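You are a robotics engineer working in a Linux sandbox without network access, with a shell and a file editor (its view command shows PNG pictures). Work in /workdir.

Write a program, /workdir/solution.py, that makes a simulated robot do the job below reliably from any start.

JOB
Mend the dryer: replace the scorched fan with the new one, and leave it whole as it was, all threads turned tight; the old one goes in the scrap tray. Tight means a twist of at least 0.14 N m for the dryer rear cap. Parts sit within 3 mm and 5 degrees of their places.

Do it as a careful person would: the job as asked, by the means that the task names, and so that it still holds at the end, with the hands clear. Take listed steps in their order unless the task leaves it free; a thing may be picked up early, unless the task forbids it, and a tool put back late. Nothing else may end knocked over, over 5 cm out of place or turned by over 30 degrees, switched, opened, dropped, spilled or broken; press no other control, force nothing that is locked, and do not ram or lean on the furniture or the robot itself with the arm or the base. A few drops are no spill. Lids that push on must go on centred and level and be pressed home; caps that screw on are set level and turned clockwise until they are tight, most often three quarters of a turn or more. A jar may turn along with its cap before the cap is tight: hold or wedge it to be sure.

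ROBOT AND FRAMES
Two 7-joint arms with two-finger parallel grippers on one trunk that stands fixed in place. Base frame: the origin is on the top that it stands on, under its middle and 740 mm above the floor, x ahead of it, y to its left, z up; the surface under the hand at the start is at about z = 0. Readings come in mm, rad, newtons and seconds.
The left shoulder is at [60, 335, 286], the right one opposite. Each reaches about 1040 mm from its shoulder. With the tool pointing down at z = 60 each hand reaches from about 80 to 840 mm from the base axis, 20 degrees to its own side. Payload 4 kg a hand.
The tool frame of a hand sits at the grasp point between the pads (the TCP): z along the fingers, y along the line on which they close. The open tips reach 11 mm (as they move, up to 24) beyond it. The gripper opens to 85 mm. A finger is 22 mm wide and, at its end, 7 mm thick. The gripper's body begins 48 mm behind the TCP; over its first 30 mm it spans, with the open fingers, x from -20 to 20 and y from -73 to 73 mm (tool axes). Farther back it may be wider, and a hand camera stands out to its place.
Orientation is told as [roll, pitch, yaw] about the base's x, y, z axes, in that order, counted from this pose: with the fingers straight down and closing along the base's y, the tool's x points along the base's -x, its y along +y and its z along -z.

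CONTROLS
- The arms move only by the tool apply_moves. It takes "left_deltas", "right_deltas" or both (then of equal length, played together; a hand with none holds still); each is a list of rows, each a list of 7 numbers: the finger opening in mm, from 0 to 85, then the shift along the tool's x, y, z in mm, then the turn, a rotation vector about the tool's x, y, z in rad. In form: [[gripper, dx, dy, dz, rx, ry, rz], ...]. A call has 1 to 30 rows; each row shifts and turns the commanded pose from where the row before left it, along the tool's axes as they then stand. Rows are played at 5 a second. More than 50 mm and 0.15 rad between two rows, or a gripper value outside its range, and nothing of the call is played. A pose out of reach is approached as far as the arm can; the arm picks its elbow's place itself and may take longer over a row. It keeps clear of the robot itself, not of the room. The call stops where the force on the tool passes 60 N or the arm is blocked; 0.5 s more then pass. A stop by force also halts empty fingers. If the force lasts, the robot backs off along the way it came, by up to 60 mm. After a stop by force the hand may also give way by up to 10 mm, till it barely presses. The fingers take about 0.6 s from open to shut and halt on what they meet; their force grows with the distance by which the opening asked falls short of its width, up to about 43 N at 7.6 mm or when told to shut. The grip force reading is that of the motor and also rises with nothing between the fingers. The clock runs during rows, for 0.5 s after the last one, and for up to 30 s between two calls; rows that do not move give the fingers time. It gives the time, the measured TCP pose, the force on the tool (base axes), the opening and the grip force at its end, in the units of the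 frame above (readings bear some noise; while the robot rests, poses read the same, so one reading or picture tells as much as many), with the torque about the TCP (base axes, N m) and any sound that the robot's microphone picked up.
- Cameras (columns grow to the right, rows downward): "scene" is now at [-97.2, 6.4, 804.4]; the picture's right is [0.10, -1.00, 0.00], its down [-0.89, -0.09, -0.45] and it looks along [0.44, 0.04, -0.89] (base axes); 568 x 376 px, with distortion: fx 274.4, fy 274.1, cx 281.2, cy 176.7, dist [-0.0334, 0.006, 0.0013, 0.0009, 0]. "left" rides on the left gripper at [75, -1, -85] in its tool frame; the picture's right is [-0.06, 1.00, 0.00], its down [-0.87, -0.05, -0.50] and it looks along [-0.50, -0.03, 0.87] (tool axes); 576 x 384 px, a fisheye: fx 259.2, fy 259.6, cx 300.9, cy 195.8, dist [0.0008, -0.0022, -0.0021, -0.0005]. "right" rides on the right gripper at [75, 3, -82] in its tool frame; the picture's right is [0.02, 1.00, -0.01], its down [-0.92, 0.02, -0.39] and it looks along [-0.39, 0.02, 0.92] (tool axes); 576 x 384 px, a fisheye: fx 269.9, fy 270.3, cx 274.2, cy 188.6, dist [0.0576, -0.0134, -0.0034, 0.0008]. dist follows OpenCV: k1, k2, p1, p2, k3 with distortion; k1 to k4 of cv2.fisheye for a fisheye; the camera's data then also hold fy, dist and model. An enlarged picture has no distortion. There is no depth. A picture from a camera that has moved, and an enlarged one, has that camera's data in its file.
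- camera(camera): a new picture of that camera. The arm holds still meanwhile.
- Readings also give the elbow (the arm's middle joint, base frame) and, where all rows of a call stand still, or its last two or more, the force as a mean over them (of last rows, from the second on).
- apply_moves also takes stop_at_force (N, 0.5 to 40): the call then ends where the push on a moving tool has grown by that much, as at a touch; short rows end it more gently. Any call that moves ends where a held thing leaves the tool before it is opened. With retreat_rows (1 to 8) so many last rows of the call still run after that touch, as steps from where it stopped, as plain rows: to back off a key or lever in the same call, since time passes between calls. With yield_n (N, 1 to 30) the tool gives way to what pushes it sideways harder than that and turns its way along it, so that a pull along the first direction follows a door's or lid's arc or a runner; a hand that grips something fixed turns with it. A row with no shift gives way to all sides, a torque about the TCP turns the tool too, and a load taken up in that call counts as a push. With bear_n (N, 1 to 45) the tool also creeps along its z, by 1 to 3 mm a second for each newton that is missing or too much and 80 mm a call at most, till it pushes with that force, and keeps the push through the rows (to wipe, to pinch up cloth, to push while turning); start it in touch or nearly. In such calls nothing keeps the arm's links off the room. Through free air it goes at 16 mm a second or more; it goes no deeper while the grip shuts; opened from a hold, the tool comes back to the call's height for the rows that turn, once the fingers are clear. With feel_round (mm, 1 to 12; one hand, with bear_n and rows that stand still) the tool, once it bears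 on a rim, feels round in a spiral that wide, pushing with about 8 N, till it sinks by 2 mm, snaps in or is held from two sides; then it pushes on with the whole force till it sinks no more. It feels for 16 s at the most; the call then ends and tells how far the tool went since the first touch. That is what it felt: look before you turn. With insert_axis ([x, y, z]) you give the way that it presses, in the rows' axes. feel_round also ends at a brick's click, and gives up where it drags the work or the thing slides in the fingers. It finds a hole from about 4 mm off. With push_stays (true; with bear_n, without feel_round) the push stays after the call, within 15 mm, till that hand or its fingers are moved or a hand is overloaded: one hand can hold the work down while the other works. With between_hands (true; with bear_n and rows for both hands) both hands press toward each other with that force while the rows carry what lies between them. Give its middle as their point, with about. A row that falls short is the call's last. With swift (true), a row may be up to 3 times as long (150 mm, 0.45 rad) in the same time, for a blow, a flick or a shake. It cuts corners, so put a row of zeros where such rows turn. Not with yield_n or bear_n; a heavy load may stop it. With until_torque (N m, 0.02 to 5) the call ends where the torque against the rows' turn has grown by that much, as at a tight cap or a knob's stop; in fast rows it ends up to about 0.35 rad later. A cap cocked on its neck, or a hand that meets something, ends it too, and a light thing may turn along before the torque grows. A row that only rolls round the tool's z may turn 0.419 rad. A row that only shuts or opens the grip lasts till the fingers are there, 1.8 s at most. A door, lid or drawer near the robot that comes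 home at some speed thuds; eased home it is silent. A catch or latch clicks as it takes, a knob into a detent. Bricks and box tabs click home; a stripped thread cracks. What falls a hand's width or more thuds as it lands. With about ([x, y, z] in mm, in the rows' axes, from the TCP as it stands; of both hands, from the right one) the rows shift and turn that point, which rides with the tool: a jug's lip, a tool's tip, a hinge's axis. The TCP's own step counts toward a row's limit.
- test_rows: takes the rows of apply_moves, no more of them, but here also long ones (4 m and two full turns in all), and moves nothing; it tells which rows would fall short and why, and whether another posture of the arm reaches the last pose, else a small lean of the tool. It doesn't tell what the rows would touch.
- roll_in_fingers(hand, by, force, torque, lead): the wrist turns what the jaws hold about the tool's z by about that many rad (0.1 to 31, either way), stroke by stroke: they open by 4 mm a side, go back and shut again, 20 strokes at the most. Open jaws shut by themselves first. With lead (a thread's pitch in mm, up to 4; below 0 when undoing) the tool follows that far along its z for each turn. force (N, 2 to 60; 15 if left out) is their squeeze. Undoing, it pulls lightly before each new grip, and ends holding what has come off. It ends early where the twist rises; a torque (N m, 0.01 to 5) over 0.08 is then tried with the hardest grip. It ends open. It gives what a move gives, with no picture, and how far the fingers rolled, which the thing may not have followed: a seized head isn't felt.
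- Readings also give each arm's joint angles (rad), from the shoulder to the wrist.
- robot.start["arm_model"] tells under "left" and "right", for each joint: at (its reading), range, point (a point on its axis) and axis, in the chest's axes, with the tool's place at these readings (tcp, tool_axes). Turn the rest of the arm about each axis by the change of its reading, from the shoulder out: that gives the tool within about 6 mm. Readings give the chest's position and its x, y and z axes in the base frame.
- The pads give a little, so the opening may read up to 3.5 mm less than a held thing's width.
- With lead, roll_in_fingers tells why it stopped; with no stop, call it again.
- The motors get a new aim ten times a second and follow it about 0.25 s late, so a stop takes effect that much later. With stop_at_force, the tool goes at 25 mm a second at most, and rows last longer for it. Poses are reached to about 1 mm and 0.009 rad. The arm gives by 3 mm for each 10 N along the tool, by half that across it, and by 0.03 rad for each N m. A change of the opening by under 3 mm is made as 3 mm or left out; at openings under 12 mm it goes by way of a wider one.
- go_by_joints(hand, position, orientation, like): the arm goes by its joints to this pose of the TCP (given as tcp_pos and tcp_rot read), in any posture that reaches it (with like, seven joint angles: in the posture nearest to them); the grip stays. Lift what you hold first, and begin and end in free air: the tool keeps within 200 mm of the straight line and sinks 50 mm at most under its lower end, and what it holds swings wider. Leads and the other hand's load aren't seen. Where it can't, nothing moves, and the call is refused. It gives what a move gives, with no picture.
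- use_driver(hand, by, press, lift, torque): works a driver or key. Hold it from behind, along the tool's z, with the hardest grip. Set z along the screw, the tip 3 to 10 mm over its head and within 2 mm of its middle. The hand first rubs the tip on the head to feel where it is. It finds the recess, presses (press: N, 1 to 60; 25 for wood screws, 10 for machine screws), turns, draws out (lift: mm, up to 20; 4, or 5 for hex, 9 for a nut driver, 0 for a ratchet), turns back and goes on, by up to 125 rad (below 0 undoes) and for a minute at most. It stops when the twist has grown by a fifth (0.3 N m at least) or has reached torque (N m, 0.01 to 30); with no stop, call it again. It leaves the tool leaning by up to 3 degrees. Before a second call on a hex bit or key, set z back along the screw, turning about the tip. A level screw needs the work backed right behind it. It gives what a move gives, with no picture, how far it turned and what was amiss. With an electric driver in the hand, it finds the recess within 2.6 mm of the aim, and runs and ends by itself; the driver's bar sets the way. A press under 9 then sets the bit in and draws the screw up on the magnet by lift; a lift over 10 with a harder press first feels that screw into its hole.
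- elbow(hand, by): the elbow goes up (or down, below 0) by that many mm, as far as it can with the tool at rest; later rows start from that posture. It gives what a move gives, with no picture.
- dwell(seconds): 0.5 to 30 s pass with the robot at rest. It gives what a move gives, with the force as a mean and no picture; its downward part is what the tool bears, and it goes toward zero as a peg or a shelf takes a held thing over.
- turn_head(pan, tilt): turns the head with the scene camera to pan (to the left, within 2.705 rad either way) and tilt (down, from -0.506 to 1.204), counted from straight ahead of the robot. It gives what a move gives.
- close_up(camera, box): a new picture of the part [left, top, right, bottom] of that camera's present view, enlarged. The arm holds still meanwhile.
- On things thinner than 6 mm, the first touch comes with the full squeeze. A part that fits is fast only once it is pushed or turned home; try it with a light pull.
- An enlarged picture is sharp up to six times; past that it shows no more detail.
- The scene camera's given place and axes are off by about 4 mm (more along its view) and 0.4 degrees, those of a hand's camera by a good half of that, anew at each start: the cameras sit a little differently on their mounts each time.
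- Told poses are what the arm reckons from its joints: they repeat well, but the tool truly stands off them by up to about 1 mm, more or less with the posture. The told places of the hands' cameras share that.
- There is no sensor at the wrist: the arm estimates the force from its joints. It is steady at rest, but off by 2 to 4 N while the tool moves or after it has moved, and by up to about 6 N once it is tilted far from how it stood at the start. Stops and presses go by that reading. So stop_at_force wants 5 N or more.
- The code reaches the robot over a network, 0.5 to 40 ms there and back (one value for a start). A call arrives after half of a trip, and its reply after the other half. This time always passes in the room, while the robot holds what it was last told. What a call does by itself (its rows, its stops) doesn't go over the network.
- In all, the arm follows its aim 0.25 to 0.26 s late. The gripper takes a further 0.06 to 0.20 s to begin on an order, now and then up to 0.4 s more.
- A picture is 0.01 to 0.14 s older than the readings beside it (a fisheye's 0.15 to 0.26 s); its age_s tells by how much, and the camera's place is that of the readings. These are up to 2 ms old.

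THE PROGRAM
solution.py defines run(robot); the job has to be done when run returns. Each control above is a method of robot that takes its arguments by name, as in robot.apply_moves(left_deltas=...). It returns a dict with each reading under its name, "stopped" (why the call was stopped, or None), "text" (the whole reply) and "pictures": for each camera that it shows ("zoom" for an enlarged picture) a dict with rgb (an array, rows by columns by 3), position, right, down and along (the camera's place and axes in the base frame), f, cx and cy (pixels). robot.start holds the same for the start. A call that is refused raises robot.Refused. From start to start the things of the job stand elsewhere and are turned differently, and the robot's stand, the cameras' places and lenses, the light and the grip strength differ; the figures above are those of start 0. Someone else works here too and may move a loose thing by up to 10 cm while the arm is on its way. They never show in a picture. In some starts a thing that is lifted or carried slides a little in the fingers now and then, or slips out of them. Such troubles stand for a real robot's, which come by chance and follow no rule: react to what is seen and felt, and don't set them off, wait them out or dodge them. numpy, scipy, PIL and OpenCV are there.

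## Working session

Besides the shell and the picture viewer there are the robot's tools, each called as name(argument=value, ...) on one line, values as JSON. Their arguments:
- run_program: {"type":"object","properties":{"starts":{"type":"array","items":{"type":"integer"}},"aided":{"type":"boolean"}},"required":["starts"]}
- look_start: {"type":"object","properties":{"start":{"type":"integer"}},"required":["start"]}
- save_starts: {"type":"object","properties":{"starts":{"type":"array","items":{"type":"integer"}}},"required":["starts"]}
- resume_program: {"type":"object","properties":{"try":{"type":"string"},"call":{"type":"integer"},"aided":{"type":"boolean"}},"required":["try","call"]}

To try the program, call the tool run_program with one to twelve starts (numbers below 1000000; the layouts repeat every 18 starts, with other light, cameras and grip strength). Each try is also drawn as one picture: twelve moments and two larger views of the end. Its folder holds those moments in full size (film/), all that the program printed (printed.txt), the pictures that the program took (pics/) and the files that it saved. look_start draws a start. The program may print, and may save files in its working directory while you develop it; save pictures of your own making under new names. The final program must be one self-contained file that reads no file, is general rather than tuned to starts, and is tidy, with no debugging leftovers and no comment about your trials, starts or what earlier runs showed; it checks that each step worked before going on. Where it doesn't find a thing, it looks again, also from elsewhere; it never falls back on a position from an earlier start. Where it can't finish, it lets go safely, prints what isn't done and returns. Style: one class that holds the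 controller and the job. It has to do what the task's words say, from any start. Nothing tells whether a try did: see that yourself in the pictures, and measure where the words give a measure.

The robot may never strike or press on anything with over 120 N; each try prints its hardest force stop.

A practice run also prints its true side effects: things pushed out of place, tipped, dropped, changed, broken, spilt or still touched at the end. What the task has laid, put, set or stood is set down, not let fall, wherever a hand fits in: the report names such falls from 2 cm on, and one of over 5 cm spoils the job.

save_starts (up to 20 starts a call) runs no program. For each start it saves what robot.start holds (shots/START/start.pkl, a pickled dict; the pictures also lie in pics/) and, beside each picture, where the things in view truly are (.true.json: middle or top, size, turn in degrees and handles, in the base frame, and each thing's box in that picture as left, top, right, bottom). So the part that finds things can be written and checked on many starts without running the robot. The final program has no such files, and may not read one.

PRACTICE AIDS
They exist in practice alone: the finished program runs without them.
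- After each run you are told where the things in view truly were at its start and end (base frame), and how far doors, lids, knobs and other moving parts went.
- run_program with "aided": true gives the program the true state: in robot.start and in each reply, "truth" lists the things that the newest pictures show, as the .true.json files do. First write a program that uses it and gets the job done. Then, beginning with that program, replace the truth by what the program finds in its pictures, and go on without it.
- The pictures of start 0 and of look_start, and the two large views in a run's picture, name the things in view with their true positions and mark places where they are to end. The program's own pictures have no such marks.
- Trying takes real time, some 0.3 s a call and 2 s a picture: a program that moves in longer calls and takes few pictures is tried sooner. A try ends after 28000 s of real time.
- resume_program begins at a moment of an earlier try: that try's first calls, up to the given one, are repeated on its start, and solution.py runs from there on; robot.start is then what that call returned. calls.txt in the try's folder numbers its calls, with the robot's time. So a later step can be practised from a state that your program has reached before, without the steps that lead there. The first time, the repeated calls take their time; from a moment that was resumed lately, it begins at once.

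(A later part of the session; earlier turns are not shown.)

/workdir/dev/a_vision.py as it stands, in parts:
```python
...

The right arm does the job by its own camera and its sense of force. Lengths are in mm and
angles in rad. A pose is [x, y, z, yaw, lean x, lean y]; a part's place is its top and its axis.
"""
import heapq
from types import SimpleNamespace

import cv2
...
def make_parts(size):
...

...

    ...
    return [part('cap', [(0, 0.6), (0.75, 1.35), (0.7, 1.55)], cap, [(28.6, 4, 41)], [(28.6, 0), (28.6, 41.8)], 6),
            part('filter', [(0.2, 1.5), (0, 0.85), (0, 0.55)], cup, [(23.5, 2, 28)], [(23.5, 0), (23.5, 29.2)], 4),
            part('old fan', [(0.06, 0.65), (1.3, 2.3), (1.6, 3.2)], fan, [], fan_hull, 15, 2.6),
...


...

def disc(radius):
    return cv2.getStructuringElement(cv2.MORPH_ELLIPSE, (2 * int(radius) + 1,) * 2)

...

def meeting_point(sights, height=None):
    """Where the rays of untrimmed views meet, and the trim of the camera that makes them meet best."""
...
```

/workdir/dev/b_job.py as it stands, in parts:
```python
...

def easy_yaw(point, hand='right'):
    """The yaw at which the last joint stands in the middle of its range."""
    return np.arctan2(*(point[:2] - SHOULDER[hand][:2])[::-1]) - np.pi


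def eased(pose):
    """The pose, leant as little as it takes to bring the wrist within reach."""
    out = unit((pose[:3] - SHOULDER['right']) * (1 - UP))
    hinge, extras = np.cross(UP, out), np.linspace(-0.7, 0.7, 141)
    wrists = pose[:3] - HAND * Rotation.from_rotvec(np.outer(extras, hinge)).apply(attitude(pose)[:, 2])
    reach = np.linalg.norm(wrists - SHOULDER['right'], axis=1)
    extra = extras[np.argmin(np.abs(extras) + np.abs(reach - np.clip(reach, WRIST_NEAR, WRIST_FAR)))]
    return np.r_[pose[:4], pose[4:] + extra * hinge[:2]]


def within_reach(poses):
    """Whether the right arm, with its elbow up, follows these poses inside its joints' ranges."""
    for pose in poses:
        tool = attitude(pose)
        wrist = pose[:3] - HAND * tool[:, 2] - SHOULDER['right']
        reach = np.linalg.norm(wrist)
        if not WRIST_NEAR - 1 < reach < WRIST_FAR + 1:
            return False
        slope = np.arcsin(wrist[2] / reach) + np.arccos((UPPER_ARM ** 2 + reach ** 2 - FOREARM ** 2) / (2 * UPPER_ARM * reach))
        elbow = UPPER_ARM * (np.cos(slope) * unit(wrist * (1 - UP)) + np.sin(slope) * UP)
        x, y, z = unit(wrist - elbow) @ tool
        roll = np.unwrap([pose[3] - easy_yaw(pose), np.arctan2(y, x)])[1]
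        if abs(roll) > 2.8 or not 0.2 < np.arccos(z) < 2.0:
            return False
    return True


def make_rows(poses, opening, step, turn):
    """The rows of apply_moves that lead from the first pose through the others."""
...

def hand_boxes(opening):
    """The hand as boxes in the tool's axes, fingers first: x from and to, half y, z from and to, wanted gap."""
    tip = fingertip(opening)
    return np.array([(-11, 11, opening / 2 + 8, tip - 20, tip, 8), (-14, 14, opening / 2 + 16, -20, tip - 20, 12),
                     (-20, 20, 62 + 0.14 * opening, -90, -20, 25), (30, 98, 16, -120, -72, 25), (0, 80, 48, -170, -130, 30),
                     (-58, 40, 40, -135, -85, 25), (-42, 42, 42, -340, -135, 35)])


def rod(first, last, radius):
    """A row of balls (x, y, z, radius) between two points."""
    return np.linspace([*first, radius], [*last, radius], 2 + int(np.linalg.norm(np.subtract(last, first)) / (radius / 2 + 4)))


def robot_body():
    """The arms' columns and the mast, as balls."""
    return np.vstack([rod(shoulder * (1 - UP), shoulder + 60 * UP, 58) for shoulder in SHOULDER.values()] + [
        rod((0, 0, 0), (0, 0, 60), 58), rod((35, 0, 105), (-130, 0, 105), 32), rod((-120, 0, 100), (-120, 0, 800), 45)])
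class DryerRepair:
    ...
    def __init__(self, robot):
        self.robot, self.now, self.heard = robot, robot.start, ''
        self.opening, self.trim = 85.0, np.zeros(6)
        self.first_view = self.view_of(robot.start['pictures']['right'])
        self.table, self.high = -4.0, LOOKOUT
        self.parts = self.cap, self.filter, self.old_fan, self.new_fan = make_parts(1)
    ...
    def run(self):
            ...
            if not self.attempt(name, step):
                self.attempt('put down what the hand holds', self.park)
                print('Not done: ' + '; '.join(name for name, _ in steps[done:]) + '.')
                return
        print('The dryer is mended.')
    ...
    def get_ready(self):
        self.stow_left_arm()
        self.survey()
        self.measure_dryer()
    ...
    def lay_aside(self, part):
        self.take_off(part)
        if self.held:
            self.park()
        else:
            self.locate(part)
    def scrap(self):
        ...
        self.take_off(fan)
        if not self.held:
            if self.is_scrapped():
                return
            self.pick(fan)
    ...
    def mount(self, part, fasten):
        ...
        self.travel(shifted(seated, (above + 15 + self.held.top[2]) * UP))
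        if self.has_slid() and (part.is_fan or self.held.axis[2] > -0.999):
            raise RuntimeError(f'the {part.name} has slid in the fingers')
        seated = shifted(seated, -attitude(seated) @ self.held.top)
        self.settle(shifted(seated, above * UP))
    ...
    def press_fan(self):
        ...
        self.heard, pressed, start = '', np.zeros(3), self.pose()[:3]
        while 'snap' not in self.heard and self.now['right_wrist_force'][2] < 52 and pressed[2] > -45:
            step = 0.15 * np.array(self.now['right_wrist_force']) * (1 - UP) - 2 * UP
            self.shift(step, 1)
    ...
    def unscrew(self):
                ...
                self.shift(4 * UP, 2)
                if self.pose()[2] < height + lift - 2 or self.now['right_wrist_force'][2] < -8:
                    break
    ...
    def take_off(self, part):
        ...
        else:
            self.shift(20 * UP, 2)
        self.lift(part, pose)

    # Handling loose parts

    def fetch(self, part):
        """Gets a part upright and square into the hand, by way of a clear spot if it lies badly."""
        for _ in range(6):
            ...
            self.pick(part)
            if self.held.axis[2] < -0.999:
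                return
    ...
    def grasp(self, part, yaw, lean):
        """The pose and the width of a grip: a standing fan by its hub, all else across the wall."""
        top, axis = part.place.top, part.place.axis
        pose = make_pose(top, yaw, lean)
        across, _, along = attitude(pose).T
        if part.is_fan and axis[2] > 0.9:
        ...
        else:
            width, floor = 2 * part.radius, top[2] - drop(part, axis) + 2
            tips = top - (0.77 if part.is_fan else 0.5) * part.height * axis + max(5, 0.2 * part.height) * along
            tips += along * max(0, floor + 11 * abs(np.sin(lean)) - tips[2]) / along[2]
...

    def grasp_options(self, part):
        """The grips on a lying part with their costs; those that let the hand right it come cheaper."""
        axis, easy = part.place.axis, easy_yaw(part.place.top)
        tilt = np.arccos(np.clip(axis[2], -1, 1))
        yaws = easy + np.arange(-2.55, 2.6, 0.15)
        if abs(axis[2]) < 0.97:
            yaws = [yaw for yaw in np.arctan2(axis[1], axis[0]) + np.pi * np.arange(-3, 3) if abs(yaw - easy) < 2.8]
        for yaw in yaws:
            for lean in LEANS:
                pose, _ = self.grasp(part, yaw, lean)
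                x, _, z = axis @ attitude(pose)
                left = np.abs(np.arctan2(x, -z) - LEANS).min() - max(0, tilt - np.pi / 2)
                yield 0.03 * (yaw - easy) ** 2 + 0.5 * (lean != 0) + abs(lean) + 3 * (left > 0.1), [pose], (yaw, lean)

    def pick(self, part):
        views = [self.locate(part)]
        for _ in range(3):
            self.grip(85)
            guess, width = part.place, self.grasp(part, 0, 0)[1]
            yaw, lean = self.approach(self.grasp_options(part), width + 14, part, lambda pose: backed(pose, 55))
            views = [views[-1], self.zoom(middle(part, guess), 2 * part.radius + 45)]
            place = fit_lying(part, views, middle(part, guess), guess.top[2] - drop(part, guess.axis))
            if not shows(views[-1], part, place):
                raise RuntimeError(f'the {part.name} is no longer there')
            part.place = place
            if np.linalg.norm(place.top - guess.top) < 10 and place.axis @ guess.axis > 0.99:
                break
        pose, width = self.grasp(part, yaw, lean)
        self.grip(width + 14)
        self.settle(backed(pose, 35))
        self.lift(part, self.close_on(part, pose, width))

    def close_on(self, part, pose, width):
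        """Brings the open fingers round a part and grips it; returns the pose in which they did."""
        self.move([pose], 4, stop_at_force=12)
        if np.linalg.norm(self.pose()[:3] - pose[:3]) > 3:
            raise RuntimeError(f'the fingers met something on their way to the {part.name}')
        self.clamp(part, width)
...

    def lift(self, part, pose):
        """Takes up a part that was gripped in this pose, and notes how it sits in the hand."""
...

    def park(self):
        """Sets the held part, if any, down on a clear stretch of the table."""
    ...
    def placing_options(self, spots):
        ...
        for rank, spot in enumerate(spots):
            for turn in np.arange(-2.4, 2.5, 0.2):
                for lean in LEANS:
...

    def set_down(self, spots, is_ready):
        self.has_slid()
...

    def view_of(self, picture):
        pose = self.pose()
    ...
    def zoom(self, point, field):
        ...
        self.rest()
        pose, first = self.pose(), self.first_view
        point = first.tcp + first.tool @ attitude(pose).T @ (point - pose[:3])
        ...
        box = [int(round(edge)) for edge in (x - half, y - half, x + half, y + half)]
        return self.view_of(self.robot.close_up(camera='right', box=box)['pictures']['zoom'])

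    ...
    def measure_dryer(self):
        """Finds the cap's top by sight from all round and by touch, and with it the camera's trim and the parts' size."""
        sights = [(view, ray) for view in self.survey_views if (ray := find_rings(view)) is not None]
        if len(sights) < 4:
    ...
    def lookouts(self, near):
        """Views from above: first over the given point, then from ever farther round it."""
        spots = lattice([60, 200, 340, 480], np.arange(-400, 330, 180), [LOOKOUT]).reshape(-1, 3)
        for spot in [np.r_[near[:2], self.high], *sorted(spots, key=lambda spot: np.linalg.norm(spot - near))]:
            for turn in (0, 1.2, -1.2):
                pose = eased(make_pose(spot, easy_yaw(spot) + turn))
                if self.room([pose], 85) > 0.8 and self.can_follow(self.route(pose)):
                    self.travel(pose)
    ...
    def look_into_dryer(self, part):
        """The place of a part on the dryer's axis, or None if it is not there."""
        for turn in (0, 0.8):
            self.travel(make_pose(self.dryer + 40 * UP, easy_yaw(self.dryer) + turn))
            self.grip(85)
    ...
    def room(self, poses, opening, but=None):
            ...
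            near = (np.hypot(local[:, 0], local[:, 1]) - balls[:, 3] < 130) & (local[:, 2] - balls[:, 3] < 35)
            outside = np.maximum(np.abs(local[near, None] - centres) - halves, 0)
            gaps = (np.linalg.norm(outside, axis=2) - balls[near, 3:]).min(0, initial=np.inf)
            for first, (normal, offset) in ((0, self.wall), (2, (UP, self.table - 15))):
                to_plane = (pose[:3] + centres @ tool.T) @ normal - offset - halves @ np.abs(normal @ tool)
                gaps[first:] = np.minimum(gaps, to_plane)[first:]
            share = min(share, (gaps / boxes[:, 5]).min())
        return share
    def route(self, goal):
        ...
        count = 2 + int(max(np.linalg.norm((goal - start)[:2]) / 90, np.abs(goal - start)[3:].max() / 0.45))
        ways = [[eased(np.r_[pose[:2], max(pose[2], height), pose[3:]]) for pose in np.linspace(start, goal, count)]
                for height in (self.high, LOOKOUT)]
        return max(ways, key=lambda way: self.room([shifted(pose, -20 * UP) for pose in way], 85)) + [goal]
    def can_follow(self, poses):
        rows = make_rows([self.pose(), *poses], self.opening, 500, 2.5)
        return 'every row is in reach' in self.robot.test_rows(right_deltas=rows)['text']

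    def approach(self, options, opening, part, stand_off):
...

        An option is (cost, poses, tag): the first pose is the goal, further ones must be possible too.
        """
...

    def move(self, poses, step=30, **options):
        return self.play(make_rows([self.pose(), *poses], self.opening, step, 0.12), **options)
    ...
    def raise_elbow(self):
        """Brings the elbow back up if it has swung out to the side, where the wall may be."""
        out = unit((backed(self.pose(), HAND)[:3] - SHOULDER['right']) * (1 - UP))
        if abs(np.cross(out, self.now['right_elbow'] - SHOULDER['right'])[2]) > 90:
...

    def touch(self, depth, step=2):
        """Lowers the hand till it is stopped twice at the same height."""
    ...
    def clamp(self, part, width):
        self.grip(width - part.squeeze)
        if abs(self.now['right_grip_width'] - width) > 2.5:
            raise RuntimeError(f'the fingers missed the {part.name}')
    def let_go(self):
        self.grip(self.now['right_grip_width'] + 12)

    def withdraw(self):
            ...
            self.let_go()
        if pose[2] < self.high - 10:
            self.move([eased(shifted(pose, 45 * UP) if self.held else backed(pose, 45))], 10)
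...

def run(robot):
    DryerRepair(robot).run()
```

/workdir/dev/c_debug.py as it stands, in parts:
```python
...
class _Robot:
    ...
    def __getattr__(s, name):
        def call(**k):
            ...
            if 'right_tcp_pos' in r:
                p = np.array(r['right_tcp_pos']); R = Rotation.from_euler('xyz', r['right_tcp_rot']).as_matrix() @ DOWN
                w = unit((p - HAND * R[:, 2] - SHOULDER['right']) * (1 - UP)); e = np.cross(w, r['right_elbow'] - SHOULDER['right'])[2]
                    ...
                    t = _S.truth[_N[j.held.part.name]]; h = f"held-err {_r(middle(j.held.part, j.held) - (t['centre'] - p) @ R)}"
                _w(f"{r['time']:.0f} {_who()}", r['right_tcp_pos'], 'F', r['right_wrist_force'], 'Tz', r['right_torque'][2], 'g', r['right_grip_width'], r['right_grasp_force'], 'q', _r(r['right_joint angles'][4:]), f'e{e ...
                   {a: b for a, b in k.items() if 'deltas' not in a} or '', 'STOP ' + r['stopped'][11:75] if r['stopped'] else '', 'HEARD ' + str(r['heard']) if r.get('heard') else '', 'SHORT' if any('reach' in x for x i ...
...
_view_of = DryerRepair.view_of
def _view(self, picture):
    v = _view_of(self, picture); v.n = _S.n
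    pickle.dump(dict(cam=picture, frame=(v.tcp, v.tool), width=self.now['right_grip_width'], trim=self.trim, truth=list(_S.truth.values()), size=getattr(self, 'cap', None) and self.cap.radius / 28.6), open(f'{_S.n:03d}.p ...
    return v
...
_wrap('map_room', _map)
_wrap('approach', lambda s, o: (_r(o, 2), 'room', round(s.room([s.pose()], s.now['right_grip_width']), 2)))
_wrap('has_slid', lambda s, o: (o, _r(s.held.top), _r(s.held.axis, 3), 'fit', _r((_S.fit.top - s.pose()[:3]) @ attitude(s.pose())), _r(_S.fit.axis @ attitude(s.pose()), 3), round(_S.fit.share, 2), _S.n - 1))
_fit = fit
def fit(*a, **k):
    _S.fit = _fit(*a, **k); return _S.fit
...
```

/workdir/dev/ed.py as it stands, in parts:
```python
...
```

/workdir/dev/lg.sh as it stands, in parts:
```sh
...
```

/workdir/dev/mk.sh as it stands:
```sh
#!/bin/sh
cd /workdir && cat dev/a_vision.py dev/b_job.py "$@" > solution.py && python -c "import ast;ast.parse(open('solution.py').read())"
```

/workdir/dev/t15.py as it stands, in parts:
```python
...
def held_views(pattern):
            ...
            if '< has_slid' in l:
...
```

```bash
cd /workdir && cp dev/b_job.py dev/b_job_v1.py && cp dev/a_vision.py dev/a_vision_v1.py && cat > /tmp/e.py <<'E'
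from ed import edit
edit('a_vision.py',
"The right arm does the job by its own camera and its sense of force. Lengths are in mm and\nangles in rad. A pose",
"The right arm does the job by its own camera and its sense of force; the left one only fetches\nwhat lies out of its way. Lengths are in mm and angles in rad.\nA pose",
"def meeting_point(sights", '''def agreeing(sights):
    """Those of the sights that point at the same thing as most do."""
    spots = np.array([view.origin + ray * (190 - view.origin[2]) / ray[2] for view, ray in sights])
    return [sight for sight, spot in zip(sights, spots) if np.linalg.norm(spot - np.median(spots, 0)) < 40]


def meeting_point(sights''')
edit('b_job.py',
("def easy_yaw(", "def make_rows"), '''def easy_yaw(point, hand='right'):
    """The yaw at which the last joint stands in the middle of its range."""
    return np.arctan2(*(point[:2] - SHOULDER[hand][:2])[::-1]) - np.pi


def eased(pose, hand='right'):
    """The pose, leant as little as it takes to bring the wrist within reach."""
    out = unit((pose[:3] - SHOULDER[hand]) * (1 - UP))
    hinge, extras = np.cross(UP, out), np.linspace(-0.7, 0.7, 141)
    wrists = pose[:3] - HAND * Rotation.from_rotvec(np.outer(extras, hinge)).apply(attitude(pose)[:, 2])
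    reach = np.linalg.norm(wrists - SHOULDER[hand], axis=1)
    extra = extras[np.argmin(np.abs(extras) + np.abs(reach - np.clip(reach, WRIST_NEAR, WRIST_FAR)))]
    return np.r_[pose[:4], pose[4:] + extra * hinge[:2]]


def within_reach(poses, hand):
    """Whether the arm, with its elbow up, follows these poses inside its joints' ranges."""
    for pose in poses:
        tool = attitude(pose)
        wrist = pose[:3] - HAND * tool[:, 2] - SHOULDER[hand]
        reach = np.linalg.norm(wrist)
        if not WRIST_NEAR - 1 < reach < WRIST_FAR + 1:
            return False
        slope = np.arcsin(wrist[2] / reach) + np.arccos((UPPER_ARM ** 2 + reach ** 2 - FOREARM ** 2) / (2 * UPPER_ARM * reach))
        elbow = UPPER_ARM * (np.cos(slope) * unit(wrist * (1 - UP)) + np.sin(slope) * UP)
        x, y, z = unit(wrist - elbow) @ tool
        roll = np.unwrap([pose[3] - easy_yaw(pose, hand), np.arctan2(y, x)])[1]
        if abs(roll) > 2.8 or not 0.2 < np.arccos(z) < 2.0:
            return False
    return True


''',
("def hand_boxes", "def rod("), '''def hand_boxes(opening):
    """The hand as boxes in the tool's axes, fingers first.

    A box is x from and to, half of y, z from and to, the radius of its upright edges and the gap that it wants.
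    """
    tip = fingertip(opening)
    return np.array([(-11, 11, opening / 2 + 8, tip - 20, tip, 0, 8),
                     (-14, 14, opening / 2 + 16, -20, tip - 20, 0, 12),
                     (-20, 20, 62 + 0.14 * opening, -90, -20, 8, 25),
                     (30, 98, 16, -120, -72, 5, 25),
                     (0, 80, 48, -170, -130, 15, 30),
                     (-58, 40, 40, -135, -85, 35, 25),
                     (-42, 42, 42, -340, -135, 40, 35)], float)


''',
("        self.opening, self.trim = 85.0", "        self.table, self.high"), '''        self.hand, self.opening, self.trim = 'right', 85.0, np.zeros(6)
        self.first_views = {hand: self.view_of(robot.start['pictures'][hand], hand) for hand in SHOULDER}
''',
"""                self.attempt('put down what the hand holds', self.park)
""", """                self.attempt('put down what the hand holds', self.park)
                self.attempt('lift the hand clear', self.rise)
""",
"        self.stow_left_arm()\n", "        self.swing('left', 2.1, 480)\n",
"""        if self.has_slid() and (part.is_fan or self.held.axis[2] > -0.999):
""", """        if self.slide() > (0 if part.is_fan else 2.5) or self.held.axis[2] > -0.999:
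""",
"""            self.shift(20 * UP, 2)
        self.lift(part, pose)
""", """            self.shift(20 * UP, 2)
        self.hold(part, pose)
        self.shift(30 * UP, 8)
""",
'''square into the hand, by way''', '''square into the right hand, by way''',
"            if self.held.axis[2] < -0.999:", "            if self.hand == 'right' and self.held.axis[2] < -0.999:",
"all else across the wall.", "all else across the wall or the ends.",
"across, _, along = attitude(pose).T", "across, closing, along = attitude(pose).T",
"            width, floor = 2 * part.radius, top[2] - drop(part, axis) + 2\n",
"            width, floor = 2 * part.radius, top[2] - drop(part, axis) + 2\n",
("        else:\n            width, floor = 2 * part.radius", "            tips = top - (0.77"), '''        elif abs(axis @ closing) > 0.8:
            width, tips = part.height, middle(part, part.place) - 5 * along
        else:
            width, floor = 2 * part.radius, top[2] - drop(part, axis) + 2
''',
("    def grasp_options", "    def close_on"), '''    def grasp_options(self, part):
        """The grips on a lying part; those of the right hand and those that can right it come cheaper."""
        axis = part.place.axis
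        tilt = np.arccos(np.clip(axis[2], -1, 1))
        pitch = 0.15 if abs(axis[2]) > 0.97 else np.pi if part.is_fan else np.pi / 2
        yaws = np.arctan2(axis[1], axis[0]) + pitch * np.arange(-90, 60)
        for hand, extra in (('right', 0), ('left', 4)):
            easy = easy_yaw(part.place.top, hand)
            for yaw, lean in product(yaws[np.abs(yaws - easy) < 2.7], LEANS):
                pose, _ = self.grasp(part, yaw, lean)
                x, y, z = axis @ attitude(pose)
                askew = abs(y) + np.abs(np.arctan2(x, -z) - LEANS).min() - max(0, tilt - np.pi / 2)
                cost = extra + 0.03 * (yaw - easy) ** 2 + 0.5 * (lean != 0) + abs(lean) + 3 * (askew > 0.1)
                yield cost, hand, [pose], (yaw, lean)

    def pick(self, part):
        view, hand = self.locate(part), self.hand
        for _ in range(3):
            self.grip(85)
            guess, opening = part.place, 30 if part.is_fan and part.place.axis[2] > 0.9 else 2 * part.radius + 14
            yaw, lean = self.approach(self.grasp_options(part), opening, part, lambda pose: backed(pose, 55))
            earlier = [view] if hand == self.hand else []
            view, hand = self.zoom(middle(part, guess), 2 * part.radius + 45), self.hand
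            place = fit_lying(part, [*earlier, view], middle(part, guess), guess.top[2] - drop(part, guess.axis))
            if not shows(view, part, place):
                raise RuntimeError(f'the {part.name} is no longer there')
            part.place = place
            if np.linalg.norm(place.top - guess.top) < 10 and place.axis @ guess.axis > 0.99:
                break
            self.withdraw()
        pose, width = self.grasp(part, yaw, lean)
        self.grip(width + 14)
        self.settle(backed(pose, 35))
        self.hold(part, self.close_on(part, pose, width))
        self.move([backed(pose, 55), eased(backed(pose, 125), hand)], 12)

''',
("    def lift(self", "    def park(self"), '''    def hold(self, part, pose):
        """Notes how a part that was gripped in this pose sits in the hand."""
        tool = attitude(pose)
        centre, axis = (middle(part, part.place) - pose[:3]) @ tool * [1, 0, 1], part.place.axis @ tool
        self.held = SimpleNamespace(part=part, top=centre + axis * part.height / 2, axis=axis)
        part.on_dryer = False
        self.slide()

    def slide(self):
        """Looks at the held part; if it has moved in the fingers, notes where it sits and returns how far it went."""
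        held, pose = self.held, self.pose()
        part, tool = held.part, attitude(pose)
        top, axis = pose[:3] + tool @ held.top, tool @ held.axis
        view = self.zoom(top - axis * part.height / 2, 2 * part.radius + 35)
        seeds = top + lattice(np.arange(-16, 17, 2), [0], np.arange(-16, 21, 2)).reshape(-1, 3) @ tool.T
        place = fit(part, [view], seeds, axis, tool.T[::2])
        turned = fit(part, [view], seeds, axis, tool.T[::2], 0.05 * tool[:, 1])
        if turned.share > place.share + 0.12 and turned.axis @ axis < 0.994:
            place = turned
        elif place.share < 0.45 or np.linalg.norm(np.cross(place.top - top, unit(top - view.origin))) < 1.5:
            return 0
        held.top, held.axis = (place.top - pose[:3]) @ tool, place.axis @ tool
        return np.linalg.norm(place.top - top)

''',
("            for turn in np.arange(-2.4", "    def set_down"), '''            for turn, lean in product(np.arange(-2.4, 2.5, 0.2), LEANS):
                yaw = easy_yaw(spot, self.hand) + turn
                tool = attitude(make_pose(spot, yaw, lean))
                axis = tool @ held.axis
                top = spot + axis * (1 - UP) * part.height / 2 + drop(part, axis) * UP
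                poses = [make_pose(top - tool @ held.top, yaw, lean)]
                cost = 0.1 * rank + 0.03 * turn ** 2 + abs(lean)
                if part is not self.old_fan and abs(held.axis[1]) < 0.8:
                    tilt = np.arctan2(-axis @ level(yaw), axis[2])
                    cost += 3 * abs(tilt) + (0 if part.is_fan else 4 * abs(np.sin(2 * tilt)))
                    if 1.3 < abs(tilt) < 2.9:
                        poses.append(make_pose(spot + 35 * UP, yaw, np.radians(-40 if tilt > 0 else 50)))
                yield cost, self.hand, poses, None

''',
"        self.has_slid()\n        held = self.held\n        self.approach(self.placing_options(spots), self.now['right_grip_width'] + 14,", "        self.slide()\n        held = self.held\n        self.approach(self.placing_options(spots), self.read('grip_width') + 14,",
"        self.has_slid()\n        pose = self.pose()\n        held.part.place", "        self.slide()\n        pose = self.pose()\n        held.part.place",
("    def view_of", "        if self.held:\n            part = self.held.part\n            centre"), '''    def view_of(self, picture, hand):
        pose = self.pose(hand)
        return make_view(picture, pose[:3], attitude(pose), self.read('grip_width', hand), self.trim * (hand == 'right'))

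    def look(self):
        self.rest()
        view = self.view_of(self.robot.camera(camera=self.hand)['pictures'][self.hand], self.hand)
''',
"self.pose(), self.first_view", "self.pose(), self.first_views[self.hand]",
"self.robot.close_up(camera='right', box=box)['pictures']['zoom'])", "self.robot.close_up(camera=self.hand, box=box)['pictures']['zoom'], self.hand)",
"sights = [(view, ray) for view in self.survey_views if (ray := find_rings(view)) is not None]", "sights = agreeing([(view, ray) for view in self.survey_views if (ray := find_rings(view)) is not None])",
"""                pose = eased(make_pose(spot, easy_yaw(spot) + turn))
""", """                pose = eased(make_pose(spot, easy_yaw(spot, self.hand) + turn), self.hand)
""",
"""        spots = lattice([60, 200""", """        if not self.held:
            self.change_to('right')
        spots = lattice([60, 200""",
"        for turn in (0, 0.8):\n", "        self.change_to('right')\n        for turn in (0, 0.8):\n",
("            outside = np.maximum(np.abs(local[near", "            for first, (normal"), '''            outside = np.maximum(np.abs(local[near, None] - centres) - halves + np.outer(boxes[:, 5], 1 - UP), 0)
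            beside = np.maximum(np.hypot(outside[..., 0], outside[..., 1]) - boxes[:, 5], 0)
            gaps = (np.hypot(beside, outside[..., 2]) - balls[near, 3:]).min(0, initial=np.inf)
''',
"(gaps / boxes[:, 5])", "(gaps / boxes[:, 6])",
"        ways = [[eased(np.r_[pose[:2], max(pose[2], height), pose[3:]]) for pose in np.linspace(start, goal, count)]\n                for height in (self.high, LOOKOUT)]",
"        ways = [[raised(pose, height, self.hand) for pose in np.linspace(start, goal, count)] for height in (self.high, LOOKOUT)]",
"def within_reach(poses, hand):", '''def raised(pose, height, hand):
    return eased(np.r_[pose[:2], max(pose[2], height), pose[3:]], hand)


def within_reach(poses, hand):''',
"self.robot.test_rows(right_deltas=rows)", "self.robot.test_rows(**{self.hand + '_deltas': rows})",
("        An option is (cost", "    def move(self"), '''        An option is (cost, hand, poses, tag): the first pose is the goal, further ones must be possible too.
        """
        queue = [(cost, number, None, *option) for number, (cost, *option) in enumerate(options)]
        heapq.heapify(queue)
        while queue:
            cost, number, room, hand, poses, tag = heapq.heappop(queue)
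            if room is None:
                way = list(poses)
                for pose in poses:
                    gate = eased(backed(stand_off(pose), 70), hand)
                    way += [stand_off(pose), eased(backed(pose, 100), hand), *np.linspace(gate, raised(gate, self.high, hand), 5)]
                if within_reach(way, hand) and (room := self.room(way, opening, part)) > 0.03:
                    heapq.heappush(queue, (cost + 0.9 / room - 0.9, number, room, hand, poses, tag))
                continue
            self.change_to(hand)
            goal = stand_off(poses[0])
            *way, gate = self.route(eased(backed(goal, 70), hand))
            if self.can_follow([*way, gate, goal, poses[0]]):
                self.move(way)
                self.raise_elbow()
                if room < 1 and not self.held:
                    self.grip(opening)
                if self.move([gate, goal], **({'stop_at_force': 15} if room < 0.7 else {})):
                    raise RuntimeError('the hand met something on its way down')
                return tag
        raise RuntimeError(f'there is no room for the hand with the {part.name}')

    # Moving

    def read(self, name, hand=None):
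        return np.asarray(self.now[f'{hand or self.hand}_{name}'], float)

    def pose(self, hand=None):
        """The measured pose, its yaw counted on through the last joint's range."""
        hand = hand or self.hand
        point, turn = self.read('tcp_pos', hand), Rotation.from_euler('xyz', self.read('tcp_rot', hand))
        upright = turn.apply(UP)
        lean = unit(np.cross(UP, upright)) * np.arccos(min(1, upright[2]))
        yaw = (Rotation.from_rotvec(-lean) * turn).as_rotvec()[2]
        roll = self.read('joint angles', hand)[6] * (1 if hand == 'right' else -1)
        return np.r_[point, np.unwrap([easy_yaw(point, hand) + roll, yaw])[1], lean[:2]]

    def play(self, rows, hand=None, **options):
        """Plays rows; returns whether the touch or the twist that was asked for ended them."""
        for first in range(0, len(rows), 30):
            self.now = self.robot.apply_moves(**{f'{hand or self.hand}_deltas': rows[first:first + 30]}, **options)
            self.heard += str(self.now.get('heard', ''))
            stopped = self.now['stopped'] or ''
            if self.held and ('left the tool' in stopped or self.read('grip_width') < self.opening + 1):
                part, self.held = self.held.part, None
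                part.place = SimpleNamespace(top=np.r_[self.pose()[:2], self.table], axis=UP)
                raise RuntimeError(f'the {part.name} slipped out of the fingers')
            if stopped and 'asked' not in stopped and 'feel_round' not in options:
                raise RuntimeError(stopped)
            if stopped:
                return True
        return False

''',
("        out = unit((backed(self.pose(), HAND)", "    def touch("), '''        shoulder = SHOULDER[self.hand]
        out = unit((backed(self.pose(), HAND)[:3] - shoulder) * (1 - UP))
        if abs(np.cross(out, self.read('elbow') - shoulder)[2]) > 90:
            self.now = self.robot.elbow(hand=self.hand, by=100)

''',
"if abs(self.now['right_grip_width'] - width)", "if abs(self.read('grip_width') - width)",
"self.grip(self.now['right_grip_width'] + 12)", "self.grip(self.read('grip_width') + 12)",
"self.now['right_wrist_force'][2] < 52", "self.read('wrist_force')[2] < 52",
"np.array(self.now['right_wrist_force'])", "self.read('wrist_force')",
"self.now['right_wrist_force'][2] < -8", "self.read('wrist_force')[2] < -8",
("        if pose[2] < self.high - 10:", "def run(robot)"), '''        distance = min(self.high - pose[2], 100)
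        if distance > 10:
            self.move([eased(shifted(pose, distance * UP) if self.held else backed(pose, distance), self.hand)], 12)

    def rise(self):
        self.withdraw()
        self.move([raised(self.pose(), LOOKOUT, self.hand)])

    def swing(self, hand, bearing, reach):
        """Draws a raised, empty hand in, swings it round its shoulder and puts it out again."""
        start, foot = self.pose(hand), SHOULDER[hand] * (1 - UP)
        first = easy_yaw(start, hand) + np.pi
        arc = [make_pose(foot + 260 * level(angle) + 430 * UP, yaw)
               for angle, yaw in np.linspace([first, start[3]], [bearing, bearing - np.pi], 6)]
        end = make_pose(foot + reach * level(bearing) + 430 * UP, bearing - np.pi)
        self.play(make_rows([start, *arc, end], 85, 40, 0.14), hand)

    def change_to(self, hand):
        """Puts the working arm out of the way and makes the other one the working arm, unless it is that already."""
        if hand == self.hand:
            return
        self.rise()
        self.grip(85)
        if hand == 'left':
            self.swing('right', 0, 200)
            self.swing('left', -0.5, 260)
        else:
            self.swing('left', 2.1, 480)
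        self.hand = hand


''')
edit('a_vision.py', "import heapq\n", "import heapq\nfrom itertools import product\n")
edit('c_debug.py',
("                p = np.array(r['right_tcp_pos'])", "                h = ''"), '''                H = 'left' if 'left_deltas' in k or 'left' in k.values() else 'right'
                p = np.array(r[H + '_tcp_pos']); R = Rotation.from_euler('xyz', r[H + '_tcp_rot']).as_matrix() @ DOWN
                w = unit((p - HAND * R[:, 2] - SHOULDER[H]) * (1 - UP)); e = np.cross(w, r[H + '_elbow'] - SHOULDER[H])[2]
''',
"""{_who()}", r['right_tcp_pos'], 'F', r['right_wrist_force'], 'Tz', r['right_torque'][2], 'g', r['right_grip_width'], r['right_grasp_force'], 'q', _r(r['right_joint angles'][4:]),""",
"""{'L:' * (H == 'left')}{_who()}", r[H + '_tcp_pos'], 'F', r[H + '_wrist_force'], 'Tz', r[H + '_torque'][2], 'g', r[H + '_grip_width'], r[H + '_grasp_force'], 'q', _r(r[H + '_joint angles'][4:]),""",
"def _view(self, picture):\n    v = _view_of(self, picture)", "def _view(self, picture, hand):\n    v = _view_of(self, picture, hand)",
"width=self.now['right_grip_width'], trim=self.trim,", "width=self.now[hand + '_grip_width'], trim=self.trim * (hand == 'right'),",
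"_wrap('approach', lambda s, o: (_r(o, 2), 'room', round(s.room([s.pose()], s.now['right_grip_width']), 2)))", "_wrap('approach', lambda s, o: (s.hand, _r(s.pose(), 2), 'room', round(_S.room, 2)))",
"_wrap('has_slid', lambda s, o: (o,", "_wrap('slide', lambda s, o: (round(float(o), 1),",
"_fit = fit\n", """_pop = heapq.heappop
def _hp(q):
    o = _pop(q); _S.room = o[2]; return o
heapq = SimpleNamespace(heappop=_hp, heappush=heapq.heappush, heapify=heapq.heapify)
_fit = fit
""")
E
PYTHONPATH=dev python /tmp/e.py && grep -n "right_\|has_slid\|self.lift" dev/b_job.py; sed -i 's/\[(23.5, 0), (23.5, 29.2)\], 4)/[(23.5, 0), (23.5, 29.2)], 9)/' dev/a_vision.py; dev/mk.sh dev/c_debug.py; python -m pyflakes solution.py 2>&1 | head
```

```text
python3.13: No module named pyflakes
```

run_program(starts=[12,9,11,14,15,16,17], aided=true)

```text
start 12: the program ran to its end; ended at 589 s after 401 calls; force stops 0; side effects: none; picture: runs/027_start12/film.png
truly, at the start (base frame, mm): new fan middle [137.0, -53.0, 4.0], turned -143.0 degrees; dryer rear cap middle [167.0, 136.0, 168.0], turned -85.0 degrees; scrap tray top [148.0, -172.0, -3.0], turned -85.0 degrees; comb nozzle box middle [472.0, -266.0, 48.0], turned -57.0 degrees; dryer repair leaflet middle [344.0, 407.0, 121.0], turned -99.0 degrees
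truly, at the end (base frame, mm): new fan middle [167.0, 136.0, 169.0], turned 8.0 degrees; dryer rear cap middle [167.0, 136.0, 168.0], turned -76.0 degrees; scorched fan middle [144.0, -176.0, 7.0], turned -127.0 degrees; scrap tray top [148.0, -172.0, -3.0], turned -85.0 degrees; scrap tray middle [148.0, -172.0, 7.0], turned -85.0 degrees; comb nozzle box middle [472.0, -266.0, 48.0], turned -57.0 degrees
The dryer is mended.

start 9: the program ran to its end; ended at 313 s after 203 calls; force stops 0; side effects: none; picture: runs/027_start9/film.png
truly, at the start (base frame, mm): new fan middle [358.0, 101.0, 9.0], turned 80.0 degrees; dryer rear cap middle [269.0, 27.0, 172.0], turned -123.0 degrees; scrap tray top [34.0, -183.0, 3.0], turned -124.0 degrees; dryer repair leaflet middle [550.0, 69.0, 130.0], turned -125.0 degrees; comb nozzle box middle [288.0, -460.0, 53.0], turned -137.0 degrees
truly, at the end (base frame, mm): dryer filter middle [255.0, 105.0, 20.0], turned -111.0 degrees; new fan middle [358.0, 101.0, 9.0], turned 80.0 degrees; dryer rear cap middle [386.0, -229.0, 20.0], turned 60.0 degrees; scorched fan middle [269.0, 27.0, 173.0], turned -123.0 degrees; scrap tray top [34.0, -183.0, 3.0], turned -124.0 degrees
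Trying to take off the filter: the hand found nothing to rest on.
Trying to take off the filter: the hand found nothing to rest on.
Trying to take off the filter: the hand found nothing to rest on.
Trying to take off the filter: the hand found nothing to rest on.
Trying to take off the filter: the hand found nothing to rest on.
Trying to take off the filter: the hand found nothing to rest on.
Trying to take off the filter: the hand found nothing to rest on.
Trying to put down what the hand holds: the filter slipped out of the fingers.
Not done: take off the filter; put the scorched fan in the tray; press on the new fan; put back the filter; screw the cap on tight; make sure that the scorched fan is still in the tray.

start 11: the program ran to its end; ended at 498 s after 352 calls; force stops 0; side effects: none; picture: runs/027_start11/film.png
truly, at the start (base frame, mm): new fan middle [222.0, 340.0, 1.0], turned 43.0 degrees; dryer rear cap middle [283.0, 235.0, 174.0], turned 101.0 degrees; scrap tray top [274.0, -81.0, -5.0], turned -78.0 degrees; dryer repair leaflet middle [494.0, 451.0, 120.0], turned -80.0 degrees; scrap tray middle [274.0, -81.0, 5.0], turned -78.0 degrees; comb nozzle box middle [620.0, -168.0, 16.0], turned -64.0 degrees
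truly, at the end (base frame, mm): new fan middle [283.0, 235.0, 174.0], turned 35.0 degrees; dryer rear cap middle [283.0, 235.0, 173.0], turned -33.0 degrees; scorched fan middle [273.0, -81.0, 5.0], turned -104.0 degrees; scrap tray top [274.0, -81.0, -5.0], turned -78.0 degrees; scrap tray middle [274.0, -81.0, 5.0], turned -78.0 degrees; comb nozzle box middle [620.0, -168.0, 16.0], turned -64.0 degrees
Trying to press on the new fan: the fingers met something on their way to the new fan.
The dryer is mended.

start 14: the program ran to its end; ended at 549 s after 389 calls; force stops 0; side effects: none; picture: runs/027_start14/film.png
truly, at the start (base frame, mm): new fan middle [357.0, 135.0, 7.0], turned -119.0 degrees; dryer rear cap middle [259.0, 26.0, 181.0], turned -129.0 degrees; scrap tray top [30.0, -180.0, 0.0], turned -118.0 degrees
truly, at the end (base frame, mm): new fan middle [259.0, 26.0, 181.0], turned -117.0 degrees; dryer rear cap middle [259.0, 26.0, 181.0], turned -94.0 degrees; scorched fan middle [26.0, -180.0, 11.0], turned -25.0 degrees; scrap tray top [30.0, -180.0, 0.0], turned -118.0 degrees; scrap tray middle [30.0, -180.0, 10.0], turned -118.0 degrees; comb nozzle box middle [221.0, -459.0, 49.0], turned -92.0 degrees
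The dryer is mended.

start 15: the program ran to its end; ended at 568 s after 417 calls; force stops 0; side effects: none; picture: runs/027_start15/film.png
truly, at the start (base frame, mm): new fan middle [252.0, 133.0, 7.0], turned -63.0 degrees; dryer rear cap middle [205.0, 9.0, 166.0], turned 163.0 degrees; scrap tray top [6.0, -192.0, 1.0], turned -113.0 degrees; dryer repair leaflet middle [505.0, 93.0, 120.0], turned -119.0 degrees; comb nozzle box middle [215.0, -485.0, 44.0], turned -166.0 degrees
truly, at the end (base frame, mm): new fan middle [205.0, 9.0, 165.0], turned -64.0 degrees; dryer rear cap middle [205.0, 9.0, 165.0], turned -156.0 degrees; scorched fan middle [4.0, -193.0, 11.0], turned -39.0 degrees; scrap tray top [6.0, -192.0, 1.0], turned -113.0 degrees; scrap tray middle [6.0, -192.0, 11.0], turned -113.0 degrees; comb nozzle box middle [215.0, -485.0, 44.0], turned -166.0 degrees
Trying to screw the cap on tight: the fingers missed the cap.
The dryer is mended.

start 16: the program ran to its end; ended at 576 s after 409 calls; force stops 0; side effects: none; picture: runs/027_start16/film.png
truly, at the start (base frame, mm): new fan middle [414.0, 125.0, 6.0], turned 126.0 degrees; dryer rear cap middle [311.0, 73.0, 164.0], turned 41.0 degrees; scrap tray top [90.0, -103.0, 0.0], turned -145.0 degrees; dryer repair leaflet middle [620.0, 51.0, 123.0], turned -134.0 degrees
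truly, at the end (base frame, mm): new fan middle [311.0, 73.0, 164.0], turned 123.0 degrees; dryer rear cap middle [311.0, 73.0, 164.0], turned -62.0 degrees; scorched fan middle [106.0, -90.0, 10.0], turned -114.0 degrees; scrap tray top [90.0, -103.0, 0.0], turned -145.0 degrees; scrap tray middle [90.0, -103.0, 10.0], turned -145.0 degrees; comb nozzle box middle [270.0, -431.0, 43.0], turned -135.0 degrees
Trying to screw the cap on tight: the cap has slid in the fingers.
Trying to screw the cap on tight: the cap is no longer there.
The dryer is mended.

start 17: the program ran to its end; ended at 550 s after 386 calls; force stops 0; side effects: none; picture: runs/027_start17/film.png
truly, at the start (base frame, mm): new fan middle [271.0, 199.0, 7.0], turned 27.0 degrees; dryer rear cap middle [191.0, 93.0, 159.0], turned -77.0 degrees; scrap tray top [191.0, -235.0, 2.0], turned -88.0 degrees; comb nozzle box middle [542.0, -280.0, 33.0], turned -146.0 degrees; scrap tray middle [191.0, -235.0, 12.0], turned -88.0 degrees; dryer repair leaflet middle [292.0, 481.0, 126.0], turned -68.0 degrees
truly, at the end (base frame, mm): new fan middle [191.0, 93.0, 160.0], turned 6.0 degrees; dryer rear cap middle [191.0, 93.0, 159.0], turned 22.0 degrees; scorched fan middle [190.0, -262.0, 11.0], turned -87.0 degrees; scrap tray top [191.0, -235.0, 2.0], turned -88.0 degrees; scrap tray middle [191.0, -235.0, 12.0], turned -88.0 degrees; comb nozzle box middle [542.0, -280.0, 33.0], turned -146.0 degrees
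Trying to press on the new fan: the new fan is no longer there.
The dryer is mended.
```

```bash
cd /workdir && dev/lg.sh runs/027_start9 "attempt take off the filter" 0 400 230 | grep -E "SEE|TROUBLE|< slide|HEARD|STOP|touch|test fails|< appr" | cut -c1-215 | head -16;  dev/lg.sh runs/027_start9 "attempt take off the filter" 14 0 230 | cut -c1-215; echo; dev/lg.sh runs/027_start12 "< approach" 0 0; dev/lg.sh runs/027_start11 "TROUBLE" 6 8 200
```

```text
 SEE 23 filter True 0.89 share 0.78 colour True [268.4,27.0,187.1] [0.0,0.0,1.0] foot 157.0 ERR [-0.6,-0.0,-1.9] tilt 0/0
 < slide (24.0,[2.1,0.1,23.0],[0.0,0.005,-1.0],'fit',[1.4,0.1,22.6],[-0.037,0.005,-0.999],(0.55),24) 0.3s
 < slide (32.5,[2.9,0.1,55.5],[0.0,0.005,-1.0],'fit',[4.6,-0.0,48.5],[0.052,0.006,-0.999],(0.54),25) 0.3s
 < approach ('right',[198.7,169.5,124.9,-1.84,-0.0,0.0],'room',1.0) 0.1s
 216 lay_aside/park/set_down/touch [198.3,169.5,65.7] F [-1.2,-0.3,0.6] Tz 0.11 g 48.6 37.8 q [0.5,0.9,-0.4] e-96 {'stop_at_force': 6} held-err [3.2,-0.9,57.9]
 217 lay_aside/park/set_down/touch [198.3,169.4,63.3] F [-1.3,0.3,0.4] Tz 0.09 g 48.6 37.2 q [0.5,0.9,-0.4] e-95 {'stop_at_force': 6} held-err [3.1,-0.8,58.3]
 TROUBLE the hand found nothing to rest on
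 < slide (25.3,[-11.6,0.1,34.9],[0.231,0.005,-0.973],'fit',[-11.5,0.0,34.2],[0.231,0.005,-0.973],(0.87),26) 0.3s
 < approach ('right',[200.9,178.7,107.4,-1.84,0.17,-0.04],'room',1.0) 0.1s
 231 lay_aside/park/set_down/touch [201.5,178.5,46.8] F [-1.1,1.2,1.0] Tz 0.12 g 48.6 37.7 q [0.6,0.6,-0.5] e-88 {'stop_at_force': 6} held-err [-15.6,0.1,37.4]
 232 lay_aside/park/set_down/touch [201.5,178.7,45.0] F [-1.3,1.2,0.5] Tz 0.21 g 48.6 37.6 q [0.6,0.6,-0.5] e-87 {'stop_at_force': 6} held-err [-15.3,0.1,37.3]
 TROUBLE the hand found nothing to rest on
 < slide (0.0,[-11.6,0.1,34.9],[0.231,0.005,-0.973],'fit',[-11.0,0.0,33.6],[0.231,0.005,-0.973],(0.69),27) 0.3s
 < approach ('right',[201.6,178.4,106.9,-1.84,0.17,-0.05],'room',1.0) 0.1s
 245 lay_aside/park/set_down/touch [201.3,178.1,47.3] F [-2.6,-0.5,-1.7] Tz 0.1 g 48.6 38.1 q [0.6,0.6,-0.5] e-87 {'stop_at_force': 6} held-err [-15.0,-0.1,37.0]
 246 lay_aside/park/set_down/touch [201.2,178.3,45.0] F [-2.4,-0.4,-1.6] Tz 0.07 g 48.6 37.3 q [0.6,0.6,-0.5] e-86 {'stop_at_force': 6} held-err [-14.7,-0.3,36.4]
 < slide (0.0,[-0.4,0.1,-12.3],[-0.0,0.003,-1.0],'fit',[-0.1,0.1,-11.8],[-0.025,0.003,-1.0],(0.89),20) 0.5s
 168 lay_aside/take_off/shift [268.5,26.8,225.6] F [-2.6,1.1,-3.3] Tz -0.05 g 59.5 43.7 q [0.3,1.1,1.2] e-99 held-err [-0.1,-0.4,-0.3]
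 > park
 > slide
 < slide (0.0,[-0.4,0.1,-12.3],[-0.0,0.003,-1.0],'fit',[-0.2,0.1,-11.6],[-0.018,0.003,-1.0],(0.9),21) 0.4s
 > approach cap
 174 park/set_down/approach [386.1,-229.9,268.0] F [-1.6,3.1,-1.8] Tz -0.03 g 59.5 43.5 q [0.0,1.2,-0.0] e-19 held-err [-0.3,-0.1,-0.7]
 176 park/set_down/approach [385.3,-229.2,66.6] F [-1.7,0.8,-0.1] Tz 0.28 g 59.5 43.9 q [0.2,0.5,-0.2] e-34 held-err [-0.2,0.3,-0.3]
 < approach ('right',[385.3,-229.2,66.6,-2.84,-0.0,0.0],'room',1.0) 0.1s
 181 lay_aside/park/set_down/touch [385.6,-229.5,30.5] F [-0.7,0.2,-2.1] Tz 0.12 g 59.5 43.3 q [0.2,0.4,-0.2] e-30 {'stop_at_force': 6} STOP row 21 force on the tool changed by as much as held-err [-1.0,0.4,-0.2]
 182 lay_aside/park/set_down/touch [385.8,-229.3,30.5] F [-0.7,0.0,-2.6] Tz 0.06 g 59.5 43.6 q [0.2,0.4,-0.2] e-30 {'stop_at_force': 6} STOP row 3 force on the tool changed by as much as held-err [-0.7,0.3,-0.2]
 > slide
 < slide (0.0,[-0.4,0.1,-12.3],[-0.0,0.003,-1.0],'fit',[0.3,-0.0,-11.4],[-0.007,0.003,-1.0],(0.72),22) 0.4s
 187 lay_aside/park/set_down/withdraw [385.7,-229.4,130.5] F [-1.5,0.1,-1.8] Tz 0.09 g 71.0 0.0 q [0.1,0.7,-0.1] e-32 
 > attempt take off the filter

 < approach ('right',[369.1,20.3,69.2,-2.3,0.0,0.0],'room',1.0) 0.1s
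--
 < approach ('right',[367.9,-90.8,61.9,-2.48,0.0,0.0],'room',1.0) 0.1s
--
 < approach ('right',[153.2,-167.7,79.2,-2.48,-0.22,0.28],'room',(1.0)) 0.1s
--
 < approach ('left',[127.7,-75.0,82.2,-5.1,0.32,-0.13],'room',(0.31)) 0.9s
--
 < approach ('left',[303.6,-174.4,74.9,-3.27,0.05,0.35],'room',1.0) 0.2s
--
 < approach ('right',[300.3,-173.2,82.9,-2.55,-0.0,0.0],'room',1.0) 0.1s
--
 < approach ('right',[367.8,-91.1,76.0,-2.55,-0.0,-0.0],'room',1.0) 0.0s
--
 < approach ('right',[369.7,19.8,76.2,-2.25,-0.0,0.0],'room',1.0) 0.1s
 256 fetch/pick/approach [219.8,339.4,79.8] F [0.6,-0.9,0.9] Tz 0.04 g 85.2 0.0 q [-0.1,1.3,0.0] e4 
 < approach ('right',[219.8,339.4,79.8,-1.8,0.0,0.0],'room',1.0) 0.1s
 SEE 43 new fan True 0.80 share 0.73 colour True [221.3,339.1,9.2] [0.0,0.0,1.0] foot -11.9 ERR [-0.7,-0.9,-2.3] tilt 0/0
 260 mount/fetch/pick/settle [220.7,338.3,58.7] F [-0.4,-0.8,1.9] Tz -0.04 g 28.8 0.1 q [-0.1,1.3,0.0] e4 
 261 mount/fetch/pick/settle [220.9,339.3,59.2] F [0.0,-0.7,1.0] Tz -0.06 g 28.8 0.1 q [-0.1,1.3,0.0] e4 
 263 mount/fetch/pick/close_on [221.8,339.7,27.4] F [-0.7,-2.6,5.4] Tz -0.08 g 28.8 0.1 q [-0.1,1.2,0.0] e4 {'stop_at_force': 12} 
 TROUBLE the fingers met something on their way to the new fan
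 267 withdraw [221.6,338.9,124.4] F [0.1,0.3,0.9] Tz -0.09 g 40.8 0.1 q [-0.1,1.4,0.0] e2 
 > take_off new fan
 > park
 > pick new fan
 > locate new fan
 269 pick/locate/lookouts/travel [221.1,338.6,272.2] F [0.5,-1.3,1.1] Tz -0.06 g 40.8 0.1 q [-0.1,1.4,0.0] e1 
 SEE 45 new fan True 0.85 share 0.79 colour True [222.3,340.6,10.7] [0.0,0.0,1.0] foot -10.4 ERR [0.3,-0.4,-0.9] tilt 0/0
 > approach new fan
```

```bash
cd /workdir && cat > /tmp/e.py <<'E'
from ed import edit
edit('a_vision.py', "def disc(radius):", '''def fit_held(part, view, top, axis):
    """The place of a held part that was last seen at this one: it may have slid between the pads, or pivoted."""
    ways = view.tool.T[::2]
    best = fit(part, [view], top[None], axis, ways, slack=0.8)
    if best.share < 0.75:
        seeds = top + lattice(range(-18, 19), [0], range(-16, 21)).reshape(-1, 3) @ view.tool.T
        for turns in ((), 0.05 * view.tool[:, 1]):
            place = fit(part, [view], seeds, axis, ways, turns, slack=0.6, tries=6)
            if place.share > max(0.45, best.share + 0.12):
                best = place
    return best


def disc(radius):''')
edit('b_job.py', ("        seeds = top + lattice(np.arange(-16", "            return 0\n"), '''        place = fit_held(part, view, top, axis)
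        if np.linalg.norm(np.cross(place.top - top, unit(top - view.origin))) < 1.5 and place.axis @ axis > 0.994:
''', "if np.linalg.norm(self.pose()[:3] - pose[:3]) > 3:", "if np.linalg.norm(self.pose()[:3] - pose[:3]) > 4.5:")
edit('c_debug.py', "_fit = fit\ndef fit(*a, **k):", "_fit = fit_held\ndef fit_held(*a, **k):")
edit('t15.py', "if '< has_slid' in l:", "if '< has_slid' in l or '< slide' in l:")
E
PYTHONPATH=dev python /tmp/e.py; cat > dev/t16.py <<'E'
from t15 import *
from multiprocessing import Pool
def one(a):
    d,pi,t=a; v=W(f'{d}/{t[-1]:03d}.pkl'); p=v.parts[pi]; tr=v.truth.get(NAMES[pi])
    if tr is None or tr['tilt']>3 or v.tool[2,2]>-.99: return None
    ax=-v.tool[:,2]; top=v.tcp+v.tool@((tr['centre']+ax*p.height/2-v.tcp)@v.tool*[1,0,1]); rng=np.random.default_rng(t[-1]); out=[]
    for off in (np.zeros(3),np.array([rng.uniform(-4,4),0,-rng.uniform(2,9 if pi>1 else 18)]),np.array([rng.uniform(-4,4),0,-rng.uniform(2,7)])):
        b=fit_held(p,v,top+v.tool@off,ax); out.append([*((b.top-top)@v.tool)[::2],np.degrees((b.axis@v.tool)[0]),b.share,off[0],off[2]])
    return d[5:],t[-1],pi,np.array(out)
L=list(held_views('runs/02[3567]_*')); seen={}; M=[]
for a in L:
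    seen[a[:2]]=seen.get(a[:2],0)+1
    if seen[a[:2]]<=6: M.append(a)
R=[r for r in Pool(2).map(one,M) if r]; np.set_printoptions(suppress=True)
for pi in range(4):
    r=np.array([x[3] for x in R if x[2]==pi]); print(pi,len(r),'bad',((np.abs(r[...,:3])>[3,4.5,5]).any(2)).sum(0),'share',np.percentile(r[:,0,3],[1,10,50]).round(2))
for x in R:
    for k,o in enumerate(x[3]):
        if (np.abs(o[:3])>[3,4.5,5]).any(): print(x[:3],k,o.round(2))
E
time python dev/t16.py | head -50
```

```text
0 107 bad [0 0 0] share [0.69 0.78 0.87]
1 105 bad [0 0 0] share [0.67 0.75 0.86]
2 50 bad [0 0 0] share [0.65 0.71 0.79]
3 50 bad [0 0 0] share [0.61 0.72 0.78]
real	1m28.836s
user	2m36.477s
sys	0m5.316s
```

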